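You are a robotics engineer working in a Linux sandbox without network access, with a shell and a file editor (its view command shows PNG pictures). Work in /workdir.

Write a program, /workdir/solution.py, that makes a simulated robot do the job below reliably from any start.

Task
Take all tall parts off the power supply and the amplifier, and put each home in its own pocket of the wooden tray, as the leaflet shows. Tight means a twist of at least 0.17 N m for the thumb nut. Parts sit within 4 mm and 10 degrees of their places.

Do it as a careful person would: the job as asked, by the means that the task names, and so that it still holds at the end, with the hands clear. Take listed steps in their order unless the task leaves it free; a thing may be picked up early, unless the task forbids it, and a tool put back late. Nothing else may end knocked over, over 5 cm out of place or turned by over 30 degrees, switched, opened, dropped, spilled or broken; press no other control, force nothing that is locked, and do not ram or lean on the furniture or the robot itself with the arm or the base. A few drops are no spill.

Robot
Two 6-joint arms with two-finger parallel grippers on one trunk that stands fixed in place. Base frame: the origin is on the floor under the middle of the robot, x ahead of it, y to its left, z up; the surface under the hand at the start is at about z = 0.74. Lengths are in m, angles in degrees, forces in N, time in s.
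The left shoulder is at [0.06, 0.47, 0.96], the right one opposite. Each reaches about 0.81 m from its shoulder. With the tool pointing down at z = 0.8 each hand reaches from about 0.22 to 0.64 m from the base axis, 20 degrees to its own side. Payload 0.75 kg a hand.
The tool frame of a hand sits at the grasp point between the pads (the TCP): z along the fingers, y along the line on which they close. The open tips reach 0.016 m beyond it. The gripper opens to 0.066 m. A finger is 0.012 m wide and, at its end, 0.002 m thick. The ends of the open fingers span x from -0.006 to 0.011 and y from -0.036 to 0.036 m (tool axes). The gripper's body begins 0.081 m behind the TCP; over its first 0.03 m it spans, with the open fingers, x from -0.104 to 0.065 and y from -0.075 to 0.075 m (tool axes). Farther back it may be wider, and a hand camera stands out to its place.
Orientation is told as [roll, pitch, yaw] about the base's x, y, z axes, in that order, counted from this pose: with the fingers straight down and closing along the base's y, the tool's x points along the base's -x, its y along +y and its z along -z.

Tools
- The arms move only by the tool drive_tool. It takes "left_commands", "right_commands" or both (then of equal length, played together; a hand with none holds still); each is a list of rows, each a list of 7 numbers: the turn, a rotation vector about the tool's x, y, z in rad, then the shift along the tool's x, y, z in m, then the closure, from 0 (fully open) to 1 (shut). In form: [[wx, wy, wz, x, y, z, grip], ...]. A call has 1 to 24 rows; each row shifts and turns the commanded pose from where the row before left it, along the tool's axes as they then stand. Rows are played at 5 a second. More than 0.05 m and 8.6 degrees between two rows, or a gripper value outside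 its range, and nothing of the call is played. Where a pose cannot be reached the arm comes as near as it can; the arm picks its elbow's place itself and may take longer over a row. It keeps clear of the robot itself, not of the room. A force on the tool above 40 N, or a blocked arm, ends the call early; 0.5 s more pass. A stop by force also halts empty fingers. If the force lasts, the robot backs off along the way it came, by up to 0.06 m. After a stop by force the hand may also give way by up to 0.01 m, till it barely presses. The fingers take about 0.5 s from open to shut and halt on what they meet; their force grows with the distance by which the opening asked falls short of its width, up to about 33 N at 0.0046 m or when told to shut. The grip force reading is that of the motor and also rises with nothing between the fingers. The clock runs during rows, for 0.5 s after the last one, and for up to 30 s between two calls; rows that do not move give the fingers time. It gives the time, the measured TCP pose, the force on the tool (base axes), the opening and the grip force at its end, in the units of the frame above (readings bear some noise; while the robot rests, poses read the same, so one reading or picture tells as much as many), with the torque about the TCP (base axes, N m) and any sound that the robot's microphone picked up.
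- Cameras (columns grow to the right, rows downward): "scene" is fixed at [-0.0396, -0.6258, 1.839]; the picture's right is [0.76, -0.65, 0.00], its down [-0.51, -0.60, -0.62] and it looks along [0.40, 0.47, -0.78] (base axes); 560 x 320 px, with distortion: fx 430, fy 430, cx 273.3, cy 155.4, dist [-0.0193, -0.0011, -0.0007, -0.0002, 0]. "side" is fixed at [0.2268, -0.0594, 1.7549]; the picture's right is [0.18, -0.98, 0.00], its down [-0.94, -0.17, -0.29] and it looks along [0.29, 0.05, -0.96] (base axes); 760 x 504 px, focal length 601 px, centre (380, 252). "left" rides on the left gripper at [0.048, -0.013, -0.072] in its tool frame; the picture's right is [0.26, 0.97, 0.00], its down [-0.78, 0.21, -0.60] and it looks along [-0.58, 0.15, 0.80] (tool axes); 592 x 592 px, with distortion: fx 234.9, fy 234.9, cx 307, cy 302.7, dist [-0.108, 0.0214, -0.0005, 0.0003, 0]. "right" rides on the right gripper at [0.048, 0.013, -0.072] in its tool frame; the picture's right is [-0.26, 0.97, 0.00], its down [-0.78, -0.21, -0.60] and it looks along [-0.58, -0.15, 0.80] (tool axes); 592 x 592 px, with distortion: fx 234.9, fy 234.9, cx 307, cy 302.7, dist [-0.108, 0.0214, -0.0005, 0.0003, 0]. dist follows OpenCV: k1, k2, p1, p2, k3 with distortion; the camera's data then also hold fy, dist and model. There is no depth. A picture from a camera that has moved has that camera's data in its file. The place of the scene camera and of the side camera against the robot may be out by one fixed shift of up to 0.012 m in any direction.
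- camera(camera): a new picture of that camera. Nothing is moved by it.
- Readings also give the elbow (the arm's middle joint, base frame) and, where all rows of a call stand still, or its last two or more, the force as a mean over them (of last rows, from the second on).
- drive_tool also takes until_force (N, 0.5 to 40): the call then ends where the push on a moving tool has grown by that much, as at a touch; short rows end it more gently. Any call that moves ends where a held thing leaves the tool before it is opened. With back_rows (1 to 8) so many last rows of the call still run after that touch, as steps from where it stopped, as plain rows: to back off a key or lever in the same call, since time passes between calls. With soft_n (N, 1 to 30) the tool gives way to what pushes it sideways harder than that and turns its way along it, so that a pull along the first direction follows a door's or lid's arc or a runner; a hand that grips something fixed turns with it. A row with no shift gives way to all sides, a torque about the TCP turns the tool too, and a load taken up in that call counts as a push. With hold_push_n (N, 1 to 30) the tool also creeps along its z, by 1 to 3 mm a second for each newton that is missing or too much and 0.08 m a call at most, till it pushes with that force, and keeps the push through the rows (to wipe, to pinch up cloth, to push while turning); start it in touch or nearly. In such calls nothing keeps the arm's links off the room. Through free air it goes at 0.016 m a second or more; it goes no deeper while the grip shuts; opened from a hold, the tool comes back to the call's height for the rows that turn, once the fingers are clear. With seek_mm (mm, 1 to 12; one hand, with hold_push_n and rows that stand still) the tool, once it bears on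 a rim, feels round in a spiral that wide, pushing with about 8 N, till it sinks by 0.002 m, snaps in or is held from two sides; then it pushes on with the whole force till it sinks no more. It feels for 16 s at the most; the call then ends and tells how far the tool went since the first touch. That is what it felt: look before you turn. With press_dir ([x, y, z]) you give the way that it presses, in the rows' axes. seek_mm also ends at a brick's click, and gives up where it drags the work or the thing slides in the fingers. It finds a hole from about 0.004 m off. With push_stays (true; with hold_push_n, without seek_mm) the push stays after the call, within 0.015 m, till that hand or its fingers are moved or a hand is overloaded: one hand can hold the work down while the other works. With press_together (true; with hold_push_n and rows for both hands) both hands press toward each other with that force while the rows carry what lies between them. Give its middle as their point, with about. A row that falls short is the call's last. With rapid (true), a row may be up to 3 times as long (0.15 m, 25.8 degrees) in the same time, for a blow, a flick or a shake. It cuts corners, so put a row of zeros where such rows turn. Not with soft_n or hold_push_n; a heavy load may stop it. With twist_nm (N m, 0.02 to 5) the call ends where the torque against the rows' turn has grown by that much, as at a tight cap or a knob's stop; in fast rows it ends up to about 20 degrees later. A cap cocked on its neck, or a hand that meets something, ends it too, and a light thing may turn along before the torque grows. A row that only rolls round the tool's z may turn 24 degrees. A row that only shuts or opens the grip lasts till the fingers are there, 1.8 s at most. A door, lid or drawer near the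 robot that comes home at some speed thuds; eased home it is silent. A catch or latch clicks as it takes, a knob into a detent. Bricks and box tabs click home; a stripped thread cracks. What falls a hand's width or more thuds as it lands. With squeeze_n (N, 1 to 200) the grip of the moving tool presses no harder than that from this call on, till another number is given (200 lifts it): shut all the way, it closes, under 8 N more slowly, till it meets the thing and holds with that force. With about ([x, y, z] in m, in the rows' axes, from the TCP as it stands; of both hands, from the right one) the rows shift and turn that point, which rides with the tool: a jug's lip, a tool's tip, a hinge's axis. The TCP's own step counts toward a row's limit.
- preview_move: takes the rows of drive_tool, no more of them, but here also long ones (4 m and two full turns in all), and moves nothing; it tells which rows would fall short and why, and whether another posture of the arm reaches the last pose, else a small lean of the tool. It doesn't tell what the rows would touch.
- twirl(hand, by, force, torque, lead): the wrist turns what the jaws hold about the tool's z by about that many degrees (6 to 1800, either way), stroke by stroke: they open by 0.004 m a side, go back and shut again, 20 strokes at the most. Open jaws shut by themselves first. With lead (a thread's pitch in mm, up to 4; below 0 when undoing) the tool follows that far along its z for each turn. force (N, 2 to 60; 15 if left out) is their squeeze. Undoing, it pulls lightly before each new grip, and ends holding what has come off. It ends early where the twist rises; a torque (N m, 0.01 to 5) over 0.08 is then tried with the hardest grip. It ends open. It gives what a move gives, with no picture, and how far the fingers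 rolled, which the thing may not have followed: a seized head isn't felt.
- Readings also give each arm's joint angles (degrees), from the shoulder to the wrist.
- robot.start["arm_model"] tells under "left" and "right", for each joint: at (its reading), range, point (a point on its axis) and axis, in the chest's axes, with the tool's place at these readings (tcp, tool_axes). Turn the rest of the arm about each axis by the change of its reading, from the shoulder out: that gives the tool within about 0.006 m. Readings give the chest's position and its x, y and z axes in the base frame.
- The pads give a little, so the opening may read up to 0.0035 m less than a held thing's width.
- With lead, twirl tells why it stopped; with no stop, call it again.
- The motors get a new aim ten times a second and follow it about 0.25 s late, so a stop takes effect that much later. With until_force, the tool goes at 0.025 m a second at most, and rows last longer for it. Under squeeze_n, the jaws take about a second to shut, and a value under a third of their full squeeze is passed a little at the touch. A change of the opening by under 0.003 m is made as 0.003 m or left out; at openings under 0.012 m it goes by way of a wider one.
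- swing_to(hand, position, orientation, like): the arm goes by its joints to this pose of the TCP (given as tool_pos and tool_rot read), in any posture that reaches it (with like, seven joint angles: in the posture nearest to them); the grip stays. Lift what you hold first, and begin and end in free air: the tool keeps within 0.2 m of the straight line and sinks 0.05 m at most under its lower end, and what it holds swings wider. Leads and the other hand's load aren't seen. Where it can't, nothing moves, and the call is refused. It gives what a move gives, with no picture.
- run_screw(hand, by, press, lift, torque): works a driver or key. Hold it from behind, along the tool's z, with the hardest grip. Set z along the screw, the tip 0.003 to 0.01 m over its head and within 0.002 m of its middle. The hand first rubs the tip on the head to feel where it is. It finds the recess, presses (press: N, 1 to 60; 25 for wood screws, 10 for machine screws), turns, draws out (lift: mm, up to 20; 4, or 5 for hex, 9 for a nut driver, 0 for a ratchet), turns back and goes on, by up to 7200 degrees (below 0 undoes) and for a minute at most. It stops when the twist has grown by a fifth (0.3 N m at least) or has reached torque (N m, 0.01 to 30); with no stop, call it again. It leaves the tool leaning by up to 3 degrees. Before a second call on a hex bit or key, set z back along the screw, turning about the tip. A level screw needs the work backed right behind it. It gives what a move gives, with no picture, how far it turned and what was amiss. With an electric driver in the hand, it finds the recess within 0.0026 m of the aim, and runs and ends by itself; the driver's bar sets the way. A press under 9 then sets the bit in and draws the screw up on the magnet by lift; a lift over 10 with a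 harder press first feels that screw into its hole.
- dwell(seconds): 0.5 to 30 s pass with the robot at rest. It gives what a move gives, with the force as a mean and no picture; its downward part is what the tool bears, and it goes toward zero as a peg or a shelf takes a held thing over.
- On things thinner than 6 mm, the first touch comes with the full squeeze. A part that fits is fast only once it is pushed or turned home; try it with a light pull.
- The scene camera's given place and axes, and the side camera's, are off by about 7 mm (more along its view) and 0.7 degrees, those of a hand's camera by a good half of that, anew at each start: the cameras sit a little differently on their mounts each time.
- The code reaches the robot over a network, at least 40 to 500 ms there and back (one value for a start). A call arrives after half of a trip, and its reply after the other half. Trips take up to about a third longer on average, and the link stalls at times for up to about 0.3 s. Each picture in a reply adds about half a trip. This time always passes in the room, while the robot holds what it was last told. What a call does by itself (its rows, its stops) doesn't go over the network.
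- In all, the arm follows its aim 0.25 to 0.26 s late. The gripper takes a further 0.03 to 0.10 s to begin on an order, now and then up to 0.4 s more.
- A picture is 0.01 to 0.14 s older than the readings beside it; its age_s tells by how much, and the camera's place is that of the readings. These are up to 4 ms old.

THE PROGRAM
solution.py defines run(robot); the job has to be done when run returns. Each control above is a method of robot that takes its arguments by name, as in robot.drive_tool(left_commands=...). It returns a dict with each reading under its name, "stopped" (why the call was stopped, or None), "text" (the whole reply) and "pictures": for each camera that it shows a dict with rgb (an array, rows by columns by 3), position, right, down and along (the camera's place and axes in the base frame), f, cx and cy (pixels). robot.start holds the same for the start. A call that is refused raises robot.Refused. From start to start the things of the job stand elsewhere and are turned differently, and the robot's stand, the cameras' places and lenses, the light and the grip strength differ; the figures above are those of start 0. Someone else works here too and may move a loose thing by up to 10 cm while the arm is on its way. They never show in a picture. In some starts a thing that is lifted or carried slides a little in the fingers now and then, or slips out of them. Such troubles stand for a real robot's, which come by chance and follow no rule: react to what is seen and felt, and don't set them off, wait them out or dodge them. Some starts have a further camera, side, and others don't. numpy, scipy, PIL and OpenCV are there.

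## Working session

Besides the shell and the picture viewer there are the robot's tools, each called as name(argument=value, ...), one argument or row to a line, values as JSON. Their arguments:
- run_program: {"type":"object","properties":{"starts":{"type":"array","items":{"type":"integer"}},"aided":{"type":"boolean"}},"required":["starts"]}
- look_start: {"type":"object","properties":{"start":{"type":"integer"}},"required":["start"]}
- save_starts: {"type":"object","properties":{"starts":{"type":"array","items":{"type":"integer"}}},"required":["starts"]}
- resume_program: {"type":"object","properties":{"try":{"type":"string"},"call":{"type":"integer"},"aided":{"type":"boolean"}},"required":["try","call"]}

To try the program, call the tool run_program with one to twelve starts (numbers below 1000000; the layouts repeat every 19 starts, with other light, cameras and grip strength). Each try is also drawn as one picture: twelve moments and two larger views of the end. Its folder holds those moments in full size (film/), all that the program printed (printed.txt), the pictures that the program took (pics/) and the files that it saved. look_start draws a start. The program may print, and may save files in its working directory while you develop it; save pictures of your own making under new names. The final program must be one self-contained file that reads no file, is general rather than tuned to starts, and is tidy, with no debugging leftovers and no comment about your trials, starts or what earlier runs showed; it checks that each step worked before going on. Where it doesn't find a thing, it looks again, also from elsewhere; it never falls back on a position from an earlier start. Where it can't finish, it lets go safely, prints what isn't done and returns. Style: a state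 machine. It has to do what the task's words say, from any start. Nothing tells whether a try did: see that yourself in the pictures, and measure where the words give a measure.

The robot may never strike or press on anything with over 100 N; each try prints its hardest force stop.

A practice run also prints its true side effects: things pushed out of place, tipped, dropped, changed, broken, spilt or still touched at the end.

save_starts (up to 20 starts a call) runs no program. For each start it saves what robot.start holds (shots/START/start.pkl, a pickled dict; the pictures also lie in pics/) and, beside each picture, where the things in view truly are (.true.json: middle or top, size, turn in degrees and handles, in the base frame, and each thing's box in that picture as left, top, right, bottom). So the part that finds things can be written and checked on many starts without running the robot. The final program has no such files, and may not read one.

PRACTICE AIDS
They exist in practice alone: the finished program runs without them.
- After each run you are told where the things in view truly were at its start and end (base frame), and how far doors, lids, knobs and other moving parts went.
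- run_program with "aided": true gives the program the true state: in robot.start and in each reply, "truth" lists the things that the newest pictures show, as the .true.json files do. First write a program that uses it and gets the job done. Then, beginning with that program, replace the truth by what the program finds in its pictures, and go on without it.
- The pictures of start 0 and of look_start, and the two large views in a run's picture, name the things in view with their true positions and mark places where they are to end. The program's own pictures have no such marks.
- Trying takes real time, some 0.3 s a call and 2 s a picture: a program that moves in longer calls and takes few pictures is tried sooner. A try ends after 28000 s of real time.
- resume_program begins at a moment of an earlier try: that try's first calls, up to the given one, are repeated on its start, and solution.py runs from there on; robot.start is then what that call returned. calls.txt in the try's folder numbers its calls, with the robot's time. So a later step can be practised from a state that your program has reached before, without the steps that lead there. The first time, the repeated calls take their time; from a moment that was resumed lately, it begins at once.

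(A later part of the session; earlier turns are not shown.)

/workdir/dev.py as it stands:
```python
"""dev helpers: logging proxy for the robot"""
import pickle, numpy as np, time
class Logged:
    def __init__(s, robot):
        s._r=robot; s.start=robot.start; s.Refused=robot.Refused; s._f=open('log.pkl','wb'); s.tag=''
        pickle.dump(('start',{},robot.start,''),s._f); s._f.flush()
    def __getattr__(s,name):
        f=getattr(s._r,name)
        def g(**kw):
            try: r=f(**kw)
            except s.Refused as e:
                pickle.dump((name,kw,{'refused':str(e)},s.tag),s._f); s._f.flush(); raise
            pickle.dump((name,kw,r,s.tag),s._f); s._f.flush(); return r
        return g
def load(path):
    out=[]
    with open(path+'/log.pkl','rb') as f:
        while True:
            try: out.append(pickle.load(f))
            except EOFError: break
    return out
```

```bash
cd /workdir; cat > geo.py <<'E'
import numpy as np, cv2
from scipy.spatial.transform import Rotation as Rot
R0=np.diag([-1.,1,-1])
def rot(r): return Rot.from_euler('xyz',r,degrees=True).as_matrix()@R0
def camR(p): 
    M=np.array([p['right'],p['down'],p['along']]).T
    u,_,v=np.linalg.svd(M); return u@v
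def K(p): return np.array([[p['f'],0,p['cx']],[0,p.get('fy',p['f']),p['cy']],[0,0,1]])
def proj(p,X,R=None,t=None):
    R=camR(p) if R is None else R; t=np.array(p['position']) if t is None else t
    c=(np.asarray(X,float)-t)@R
    z=np.maximum(c[...,2],1e-4); x=c[...,0]/z; y=c[...,1]/z
    d=p.get('dist',np.zeros(5)); r2=np.minimum(x*x+y*y,30); k=1+d[0]*r2+d[1]*r2*r2
    xd=x*k+2*d[2]*x*y+d[3]*(r2+2*x*x); yd=y*k+d[2]*(r2+2*y*y)+2*d[3]*x*y
    return np.stack([p['f']*xd+p['cx'],p.get('fy',p['f'])*yd+p['cy']],-1)
def plane_view(p,o,u,v,w,h,res,R=None,t=None,interp=cv2.INTER_CUBIC):
    a,b=np.meshgrid((np.arange(int(w/res))+.5)*res-w/2,(np.arange(int(h/res))+.5)*res-h/2)
    X=np.array(o)+a[...,None]*np.array(u)+b[...,None]*np.array(v)
    q=proj(p,X,R,t).astype(np.float32)
    return cv2.remap(p['rgb'],q[...,0],q[...,1],interp)
def grid(ims,n):
    ims=list(ims)
    while len(ims)%n: ims.append(ims[0]*0)
    return np.vstack([np.hstack(ims[i:i+n]) for i in range(0,len(ims),n)])
def save(name,im): cv2.imwrite('/workdir/v/'+name+'.png',im[:,:,::-1] if im.ndim==3 else im)
E
python3 -c "
from dev import *; from geo import *
L=load('runs/003_start0')
P=[(t,list(r['pictures'].values())[0]) for n,k,r,t in L if n=='camera']
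lf=[p for t,p in P if t=='leaflet']
print(len(lf))
save('a',grid([np.rot90(p['rgb'],2) for p in lf],3))
"
```

```text
9
```

View /workdir/v/a.png

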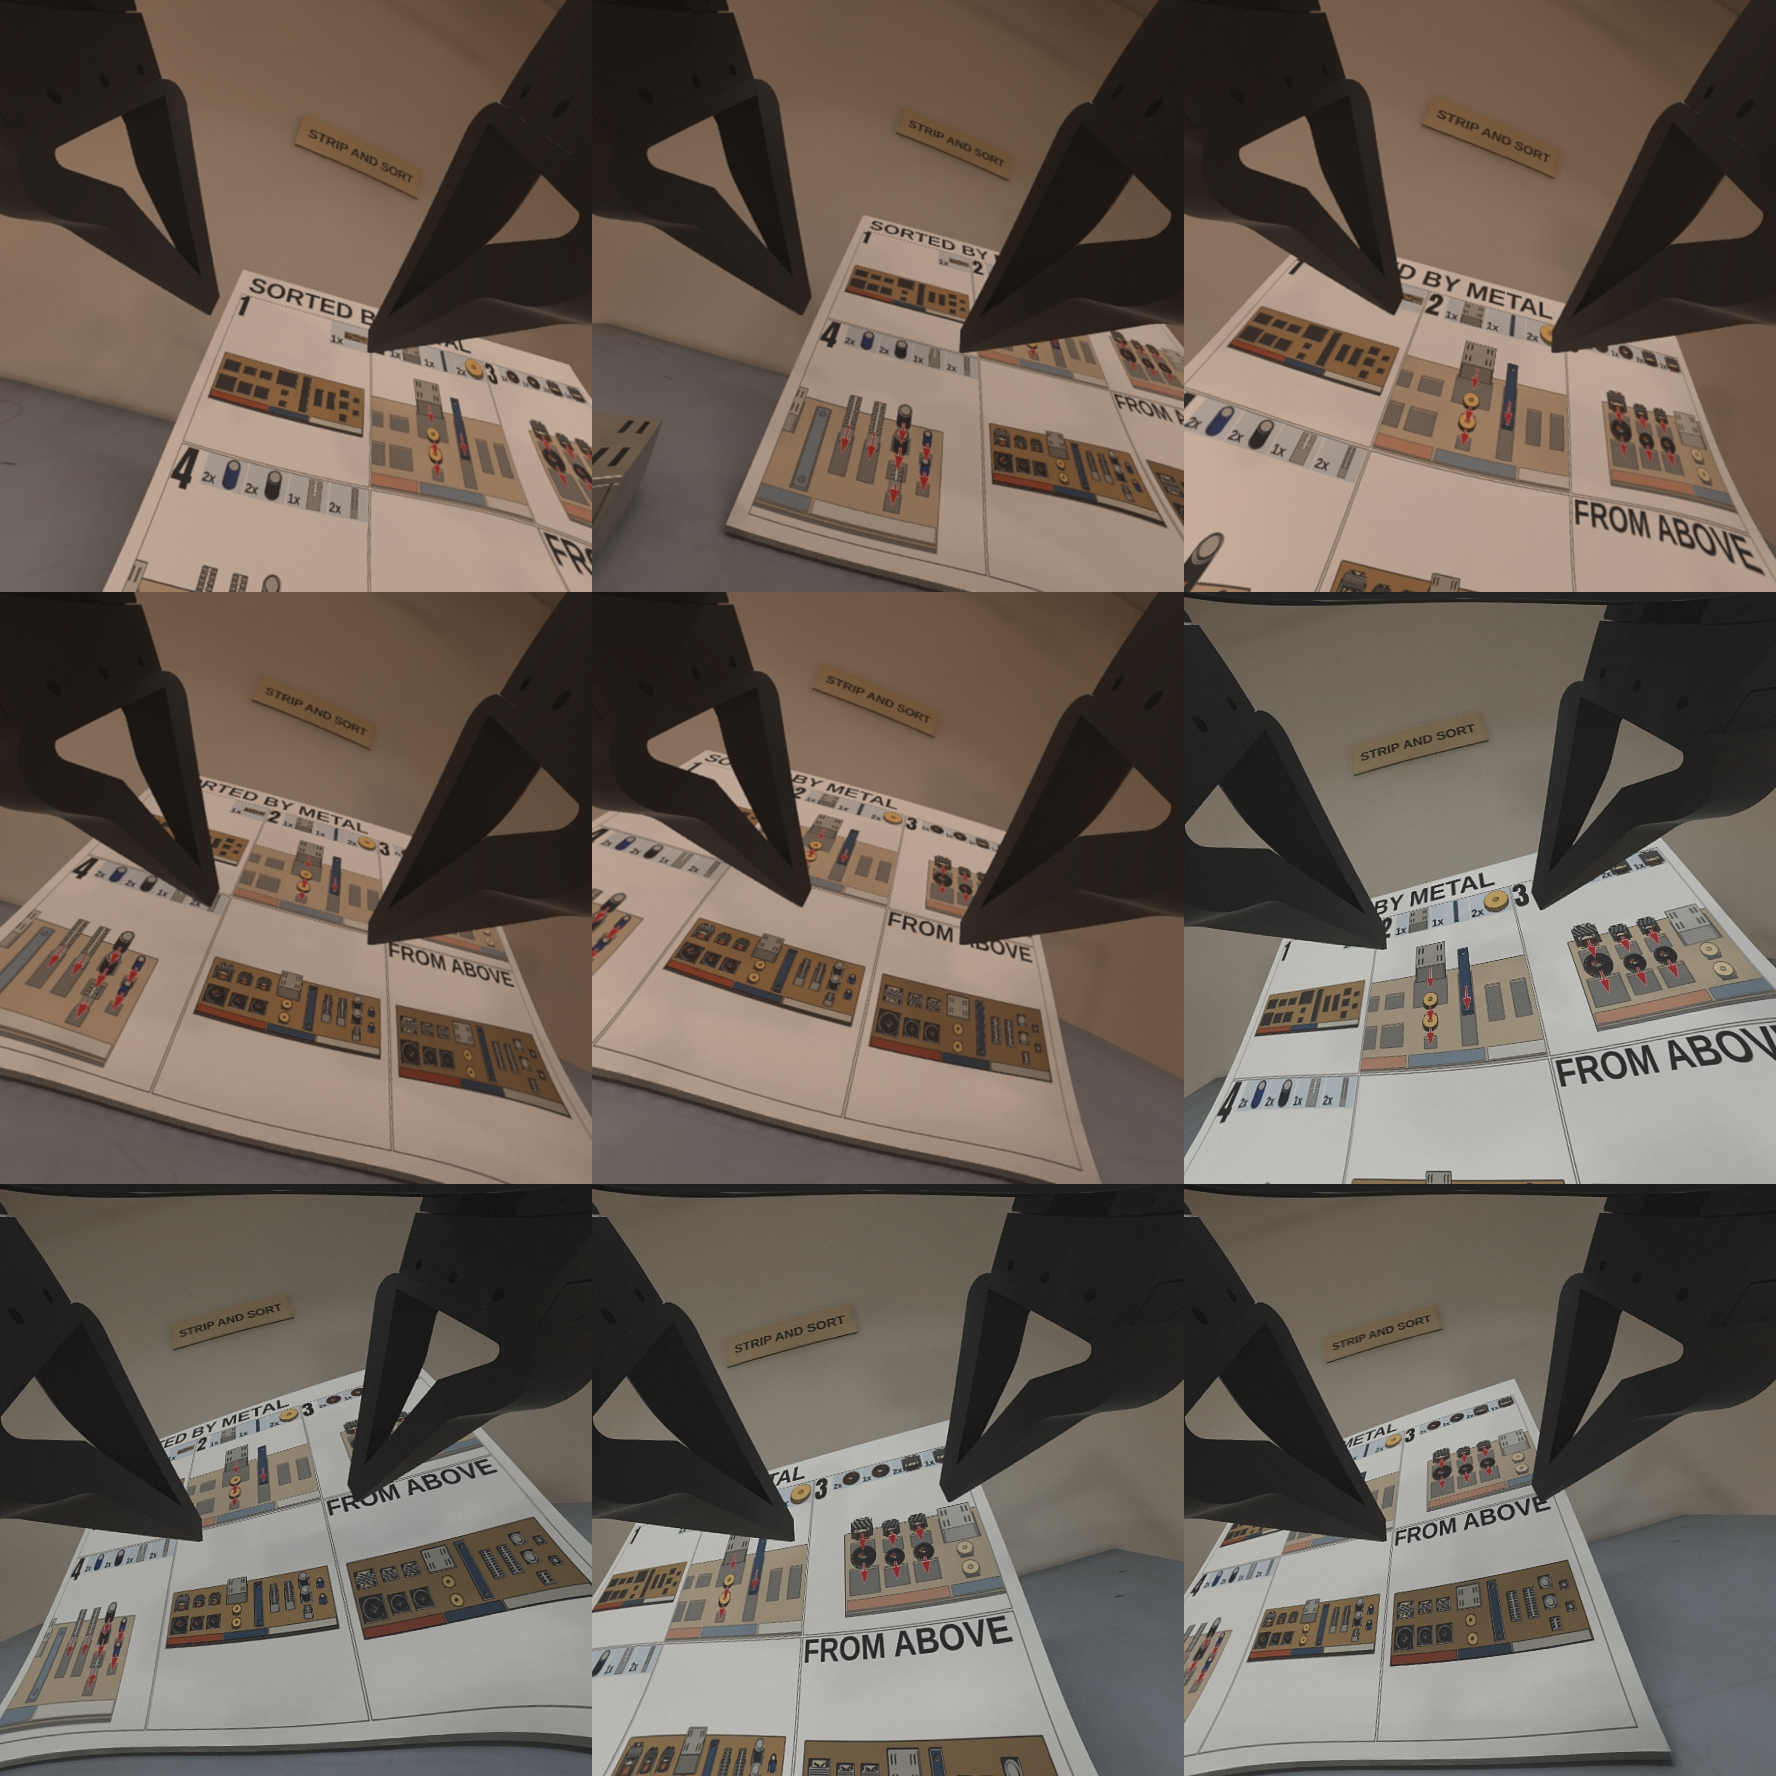

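```bash
cd /workdir; python3 -c "
from dev import *; from geo import *
L=load('runs/003_start0')
P=[(t,list(r['pictures'].values())[0]) for n,k,r,t in L if n=='camera']
lf=[np.rot90(p['rgb'],2) for t,p in P if t=='leaflet']
a=cv2.resize(lf[6][325:465,340:592],None,fx=5,fy=5,interpolation=cv2.INTER_CUBIC)
b=cv2.resize(lf[5][300:440,340:592],None,fx=5,fy=5,interpolation=cv2.INTER_CUBIC)
save('a',np.clip(np.vstack([a,b])*1.4,0,255).astype(np.uint8))
ps=[p['rgb'] for t,p in P if t in('psu','amp')]
save('b',grid([np.clip(np.rot90(p,2)[150:592]*1.4,0,255).astype(np.uint8) for p in ps],3))
"
```

```text
(no output)
```

View /workdir/v/a.png

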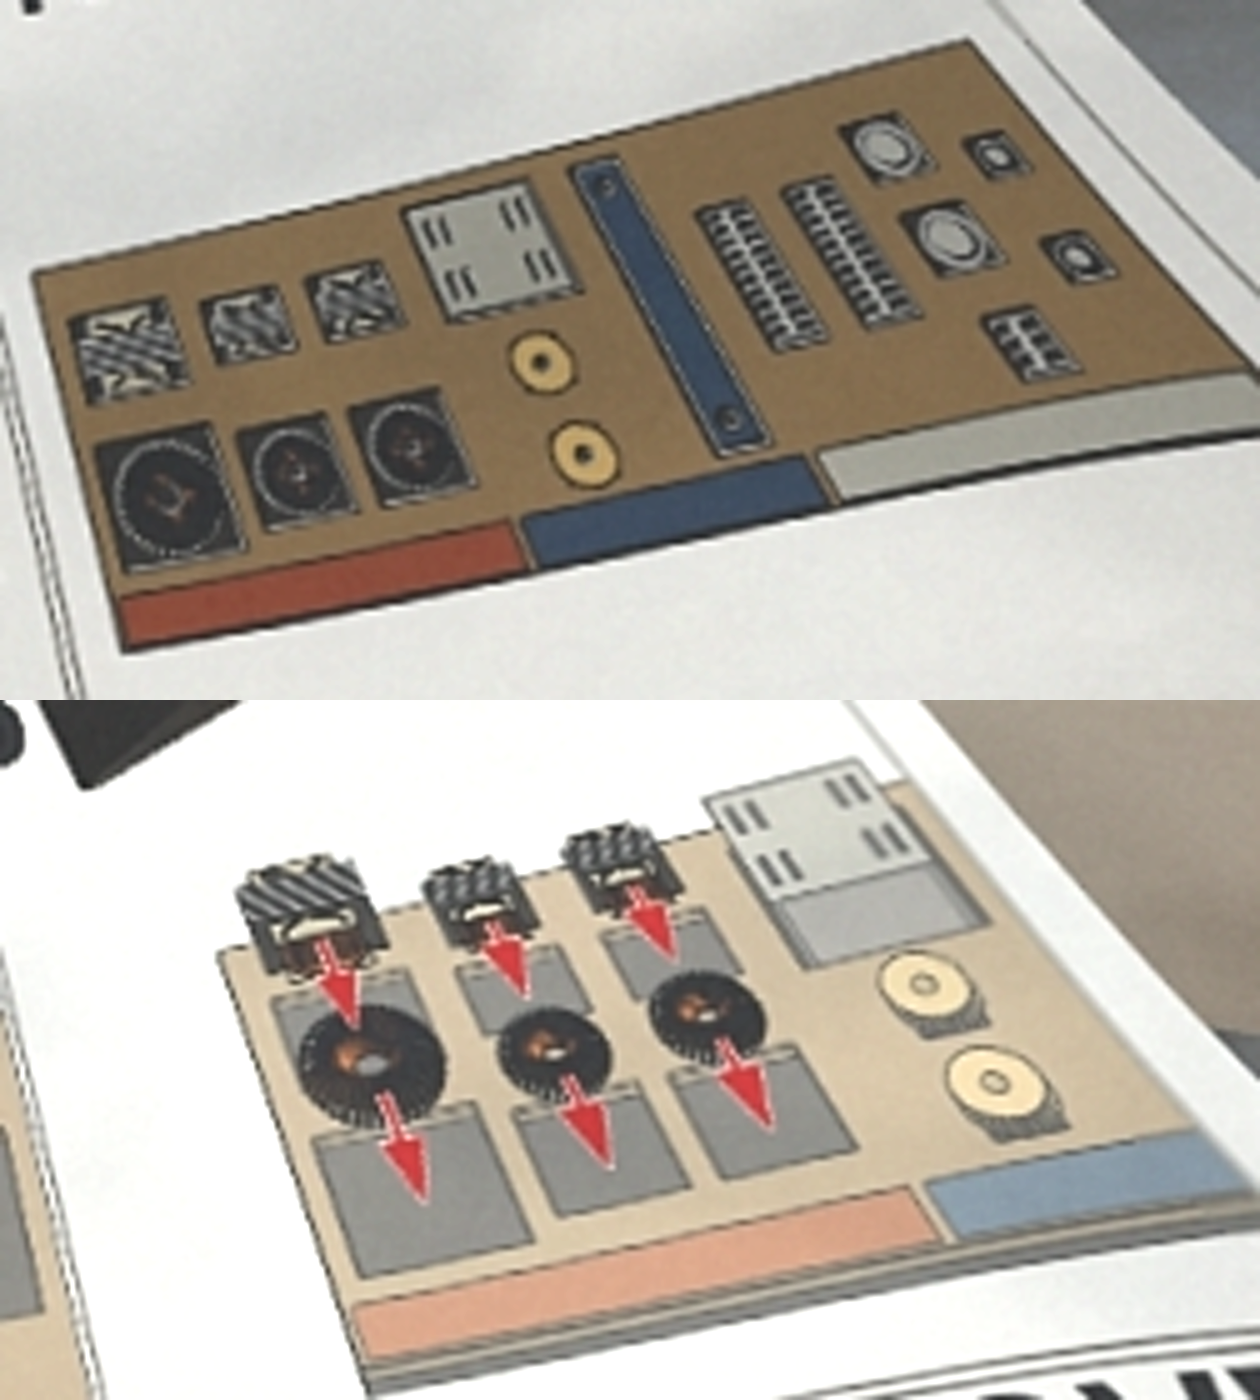

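View /workdir/v/b.png

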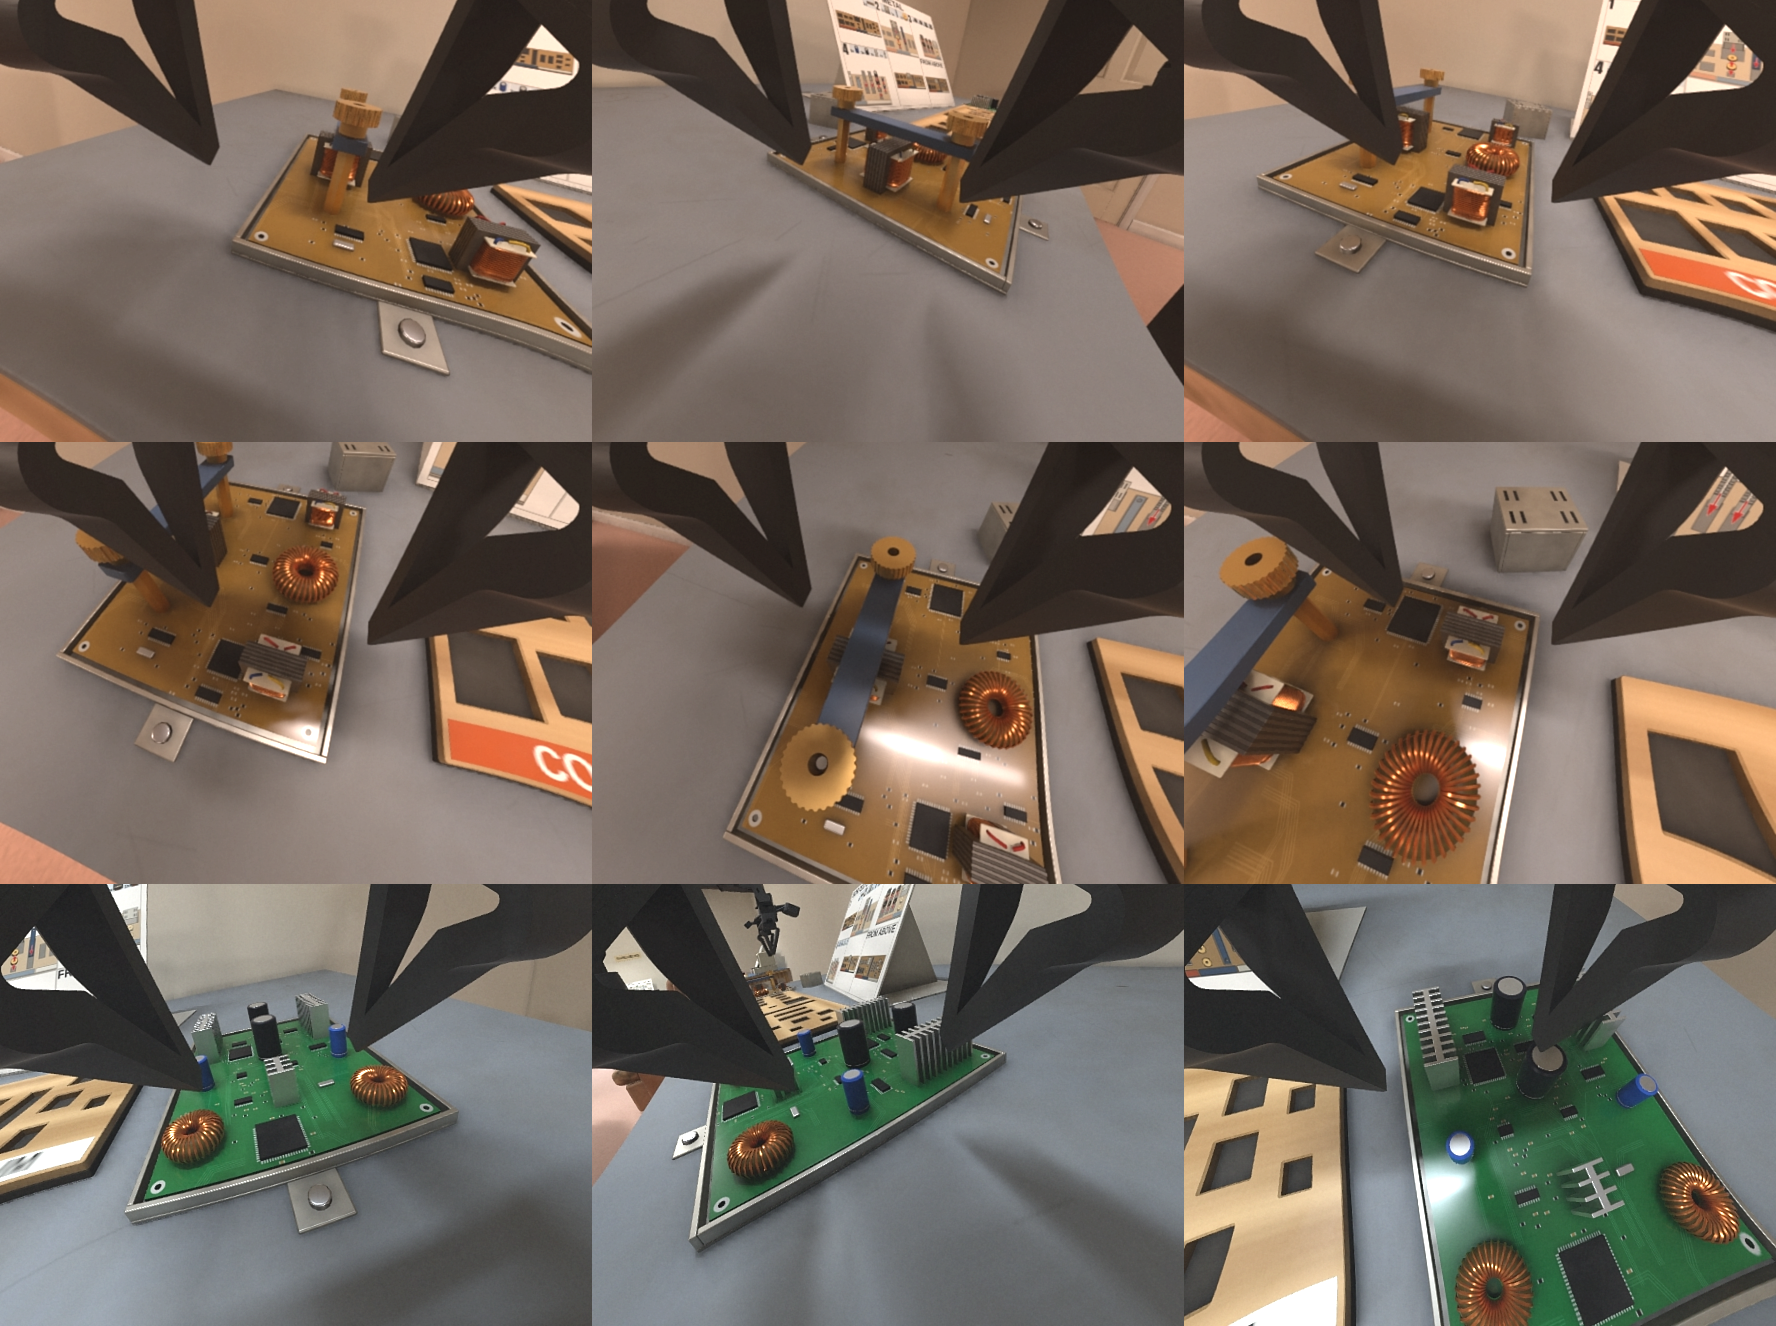

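```bash
cd /workdir
python3 -c "
from dev import *; from geo import *
import pickle,json
ims=[]
for s in (2,3,6,7,8,14,15,17):
    d=pickle.load(open(f'shots/{s}/start.pkl','rb')); T={x['name']:x for x in json.load(open(f'shots/{s}/pics/000_side.true.json'))['things']}
    p=d['pictures']['side']; c=np.array(T['wide ring coil']['centre'])-[0.51,0.3,0]
    im=plane_view(p,[0.5+c[0],c[1],0.745],[0,-1,0],[-1,0,0],1.2,0.45,0.0014)
    ims.append(im)
save('a',grid(ims,2))
"
```

```text
(no output)
```

View /workdir/v/a.png

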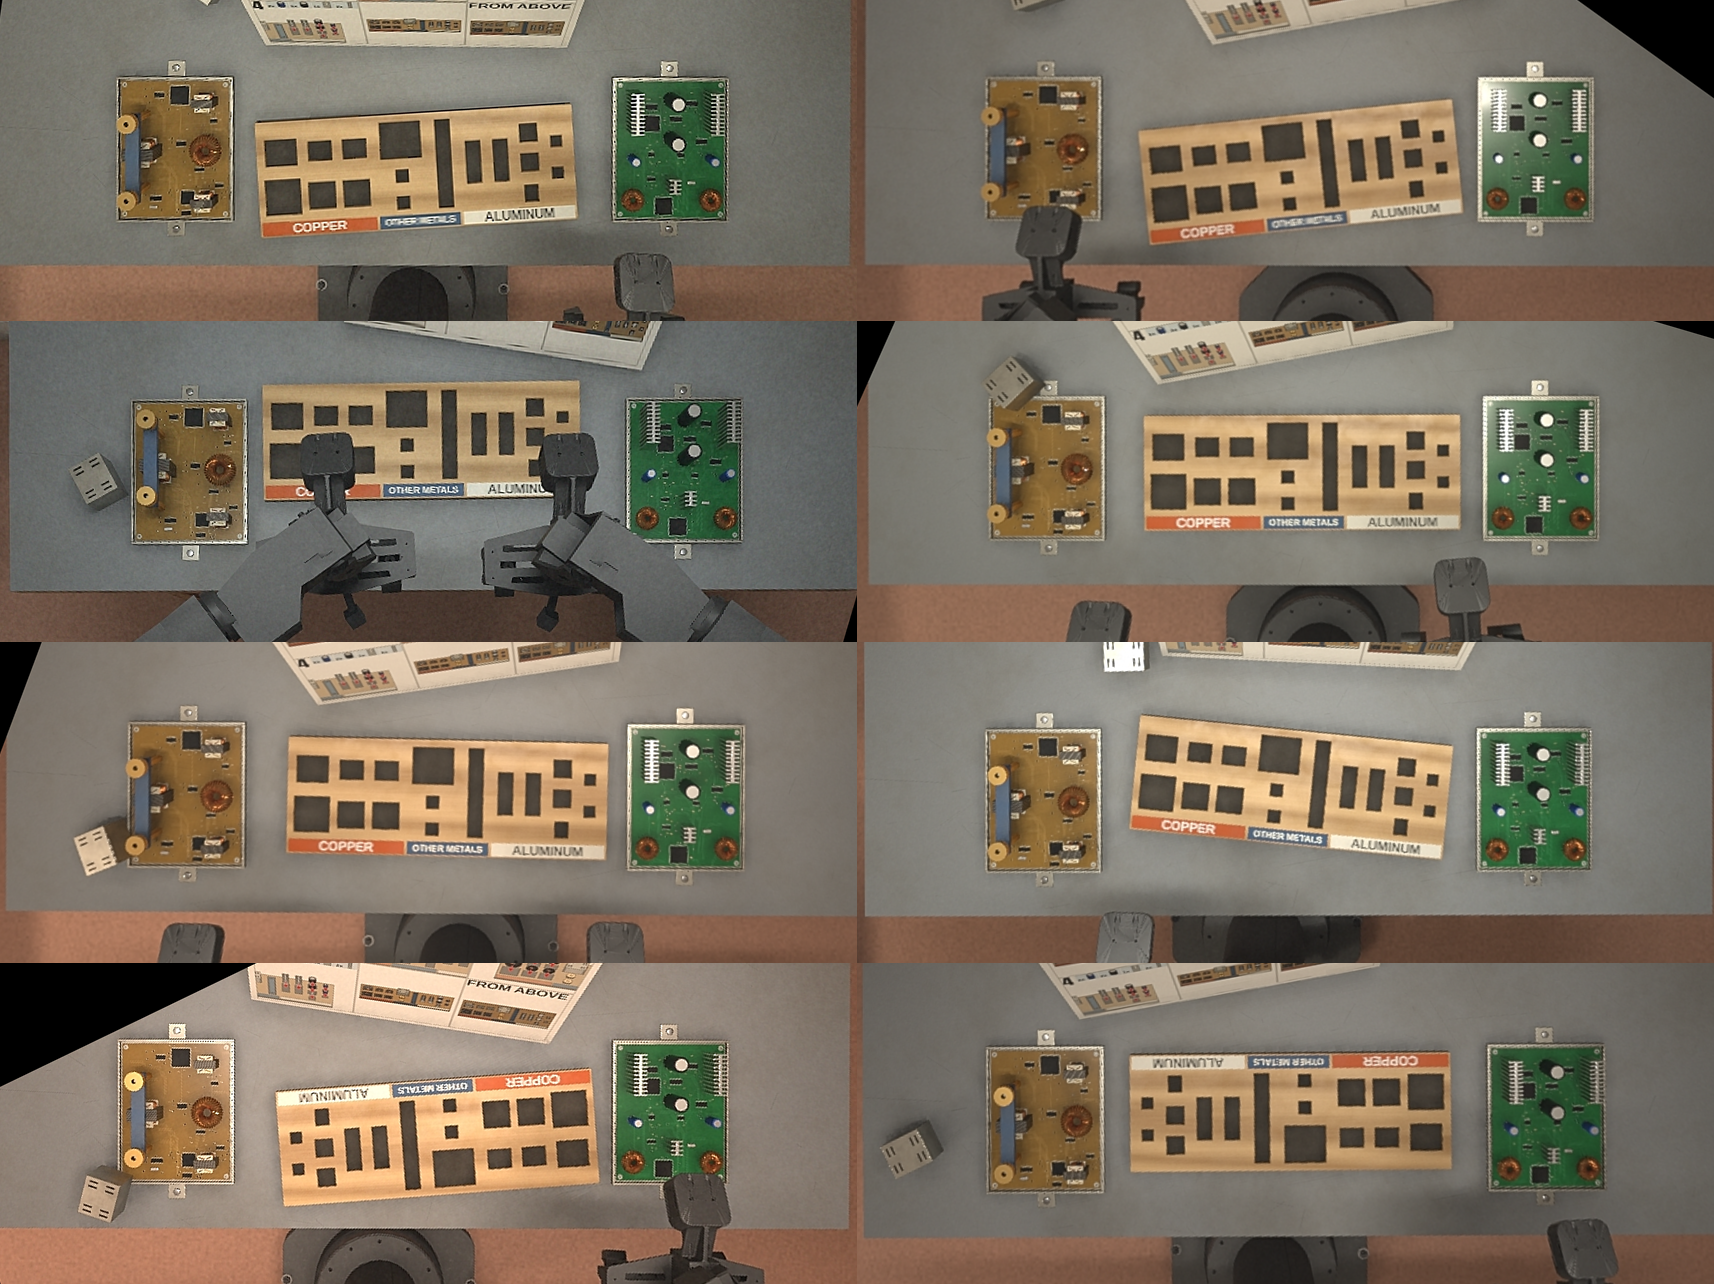

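```bash
cd /workdir; cat > solution.py <<'E'
import numpy as np, sys
sys.path.insert(0,'/workdir')
from dev import Logged
from scipy.spatial.transform import Rotation as Rot
R0=np.diag([-1.,1,-1])
def rpy(R): return Rot.from_matrix(R@R0).as_euler('xyz',degrees=True)
def run(robot):
    robot=Logged(robot)
    T={t['name']:t for t in robot.start['truth']}
    rng=np.random.default_rng(int(T['pocket tray']['centre'][0]*1000))
    def go(h,p,o,tag,pic=True):
        robot.tag=tag
        try: r=robot.swing_to(hand=h,position=[float(x) for x in p],orientation=[float(x) for x in o])
        except robot.Refused as e:
            print('refused',tag,e); return
        if pic:
            robot.dwell(seconds=0.5)
            robot.camera(camera=h)
    go('right',[0.3,-0.4,0.98],[0,0,0],'park',False)
    go('left',[0.3,0.4,0.98],[0,0,0],'park',False)
    robot.camera(camera='scene')
    for h,s in (('left',1),('right',-1)):
        sh=np.array([0.06,0.47*s,0.96])
        n=0
        while n<36:
            p=np.array([rng.uniform(0.38,0.58),s*rng.uniform(-0.06,0.42),rng.uniform(0.84,0.89)])
            if n%2 and abs(p[1])>0.15: continue
            az=np.degrees(np.arctan2(p[1]-sh[1],p[0]-sh[0]))
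            yaw=az+rng.uniform(-50,50); lean=rng.uniform(-5,35)
            R=Rot.from_euler('ZY',[yaw,-lean],degrees=True).as_matrix()@R0
            w=p-0.2*R[:,2]
            if np.linalg.norm(w-sh)>0.59: continue
            go(h,p,rpy(R),'view'); n+=1
        # small steps
        go(h,[0.47,0.06*s,0.83],rpy(Rot.from_euler('ZY',[-40*s,-20],degrees=True).as_matrix()@R0),'step0')
        R=Rot.from_euler('ZY',[-40*s,-20],degrees=True).as_matrix()@R0
        for ax in (2,0,1):
            for d in [1]*5+[-1]*10+[1]*5:
                v=np.zeros(3); v[ax]=d*0.002
                robot.tag='step'
                robot.drive_tool(**{h+'_commands':[[0,0,0,*map(float,R.T@v),0]]})
                robot.camera(camera=h)
        go(h,[0.3,0.4*s,0.98],[0,0,0],'park',False)
E
```

```text
(no output)
```

run_program(
  starts=[7,17],
  aided=true,
)

```text
start 7: the program ran to its end; ended at 364 s after 467 calls; force stops 0; side effects: none; picture: runs/004_start7/film.png
truly, at the start (base frame, m): pocket tray middle [0.505, -0.012, 0.746], turned -90.0 degrees; main transformer middle [0.51, 0.383, 0.764], turned -90.0 degrees; little choke middle [0.578, 0.3, 0.76], turned -90.0 degrees; little choke middle [0.442, 0.3, 0.76], turned -90.0 degrees; wide ring coil middle [0.51, 0.3, 0.755], turned -90.0 degrees; narrow ring coil middle [0.442, -0.291, 0.753], turned -90.0 degrees; narrow ring coil middle [0.442, -0.399, 0.753], turned -90.0 degrees; long cooling block middle [0.566, -0.291, 0.764], turned -90.0 degrees; long cooling block middle [0.566, -0.399, 0.764], turned -90.0 degrees; short cooling block middle [0.465, -0.345, 0.759], turned -90.0 degrees; fat capacitor middle [0.58, -0.345, 0.765], turned -90.0 degrees; fat capacitor middle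 [0.526, -0.345, 0.765], turned -90.0 degrees; slim capacitor middle [0.499, -0.291, 0.759], turned -90.0 degrees; slim capacitor middle [0.499, -0.399, 0.759], turned -90.0 degrees; shield cover middle [0.628, 0.381, 0.767], turned -45.0 degrees; steel brace middle [0.51, 0.383, 0.793], turned -90.0 degrees
truly, at the end (base frame, m): pocket tray middle [0.505, -0.012, 0.746], turned -90.0 degrees; main transformer middle [0.51, 0.383, 0.764], turned -90.0 degrees; little choke middle [0.578, 0.3, 0.76], turned -90.0 degrees; little choke middle [0.442, 0.3, 0.76], turned -90.0 degrees; wide ring coil middle [0.51, 0.3, 0.755], turned -90.0 degrees; narrow ring coil middle [0.442, -0.291, 0.753], turned -90.0 degrees; narrow ring coil middle [0.442, -0.399, 0.753], turned -90.0 degrees; long cooling block middle [0.566, -0.291, 0.764], turned -90.0 degrees; long cooling block middle [0.566, -0.399, 0.764], turned -90.0 degrees; short cooling block middle [0.465, -0.345, 0.759], turned -90.0 degrees; fat capacitor middle [0.58, -0.345, 0.765], turned -90.0 degrees; fat capacitor middle [0.526, -0.345, 0.765], turned -90.0 degrees; slim capacitor middle [0.499, -0.291, 0.759], turned -90.0 degrees; slim capacitor middle [0.499, -0.399, 0.759], turned -90.0 degrees; shield cover middle [0.628, 0.381, 0.767], turned -45.0 degrees; steel brace middle [0.51, 0.383, 0.793], turned -90.0 degrees

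start 17: the program ran to its end; ended at 486 s after 467 calls; force stops 0; side effects: none; picture: runs/004_start17/film.png
truly, at the start (base frame, m): pocket tray middle [0.52, 0.008, 0.746], turned 90.0 degrees; main transformer middle [0.51, 0.383, 0.764], turned -90.0 degrees; little choke middle [0.578, 0.3, 0.76], turned -90.0 degrees; little choke middle [0.442, 0.3, 0.76], turned -90.0 degrees; wide ring coil middle [0.51, 0.3, 0.755], turned -90.0 degrees; narrow ring coil middle [0.442, -0.291, 0.753], turned -90.0 degrees; narrow ring coil middle [0.442, -0.399, 0.753], turned -90.0 degrees; long cooling block middle [0.566, -0.291, 0.764], turned -90.0 degrees; long cooling block middle [0.566, -0.399, 0.764], turned -90.0 degrees; short cooling block middle [0.465, -0.345, 0.759], turned -90.0 degrees; fat capacitor middle [0.58, -0.345, 0.765], turned -90.0 degrees; fat capacitor middle [0.526, -0.345, 0.765], turned -90.0 degrees; slim capacitor middle [0.499, -0.291, 0.759], turned -90.0 degrees; slim capacitor middle [0.499, -0.399, 0.759], turned -90.0 degrees; shield cover middle [0.476, 0.522, 0.761], turned -64.0 degrees; steel brace middle [0.51, 0.383, 0.793], turned -90.0 degrees
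truly, at the end (base frame, m): pocket tray middle [0.52, 0.008, 0.746], turned 90.0 degrees; main transformer middle [0.51, 0.383, 0.764], turned -90.0 degrees; little choke middle [0.578, 0.3, 0.76], turned -90.0 degrees; little choke middle [0.442, 0.3, 0.76], turned -90.0 degrees; wide ring coil middle [0.51, 0.3, 0.755], turned -90.0 degrees; narrow ring coil middle [0.442, -0.291, 0.753], turned -90.0 degrees; narrow ring coil middle [0.442, -0.399, 0.753], turned -90.0 degrees; long cooling block middle [0.566, -0.291, 0.764], turned -90.0 degrees; long cooling block middle [0.566, -0.399, 0.764], turned -90.0 degrees; short cooling block middle [0.465, -0.345, 0.759], turned -90.0 degrees; fat capacitor middle [0.58, -0.345, 0.765], turned -90.0 degrees; fat capacitor middle [0.526, -0.345, 0.765], turned -90.0 degrees; slim capacitor middle [0.499, -0.291, 0.759], turned -90.0 degrees; slim capacitor middle [0.499, -0.399, 0.759], turned -90.0 degrees; shield cover middle [0.476, 0.522, 0.761], turned -64.0 degrees; steel brace middle [0.51, 0.383, 0.793], turned -90.0 degrees
```

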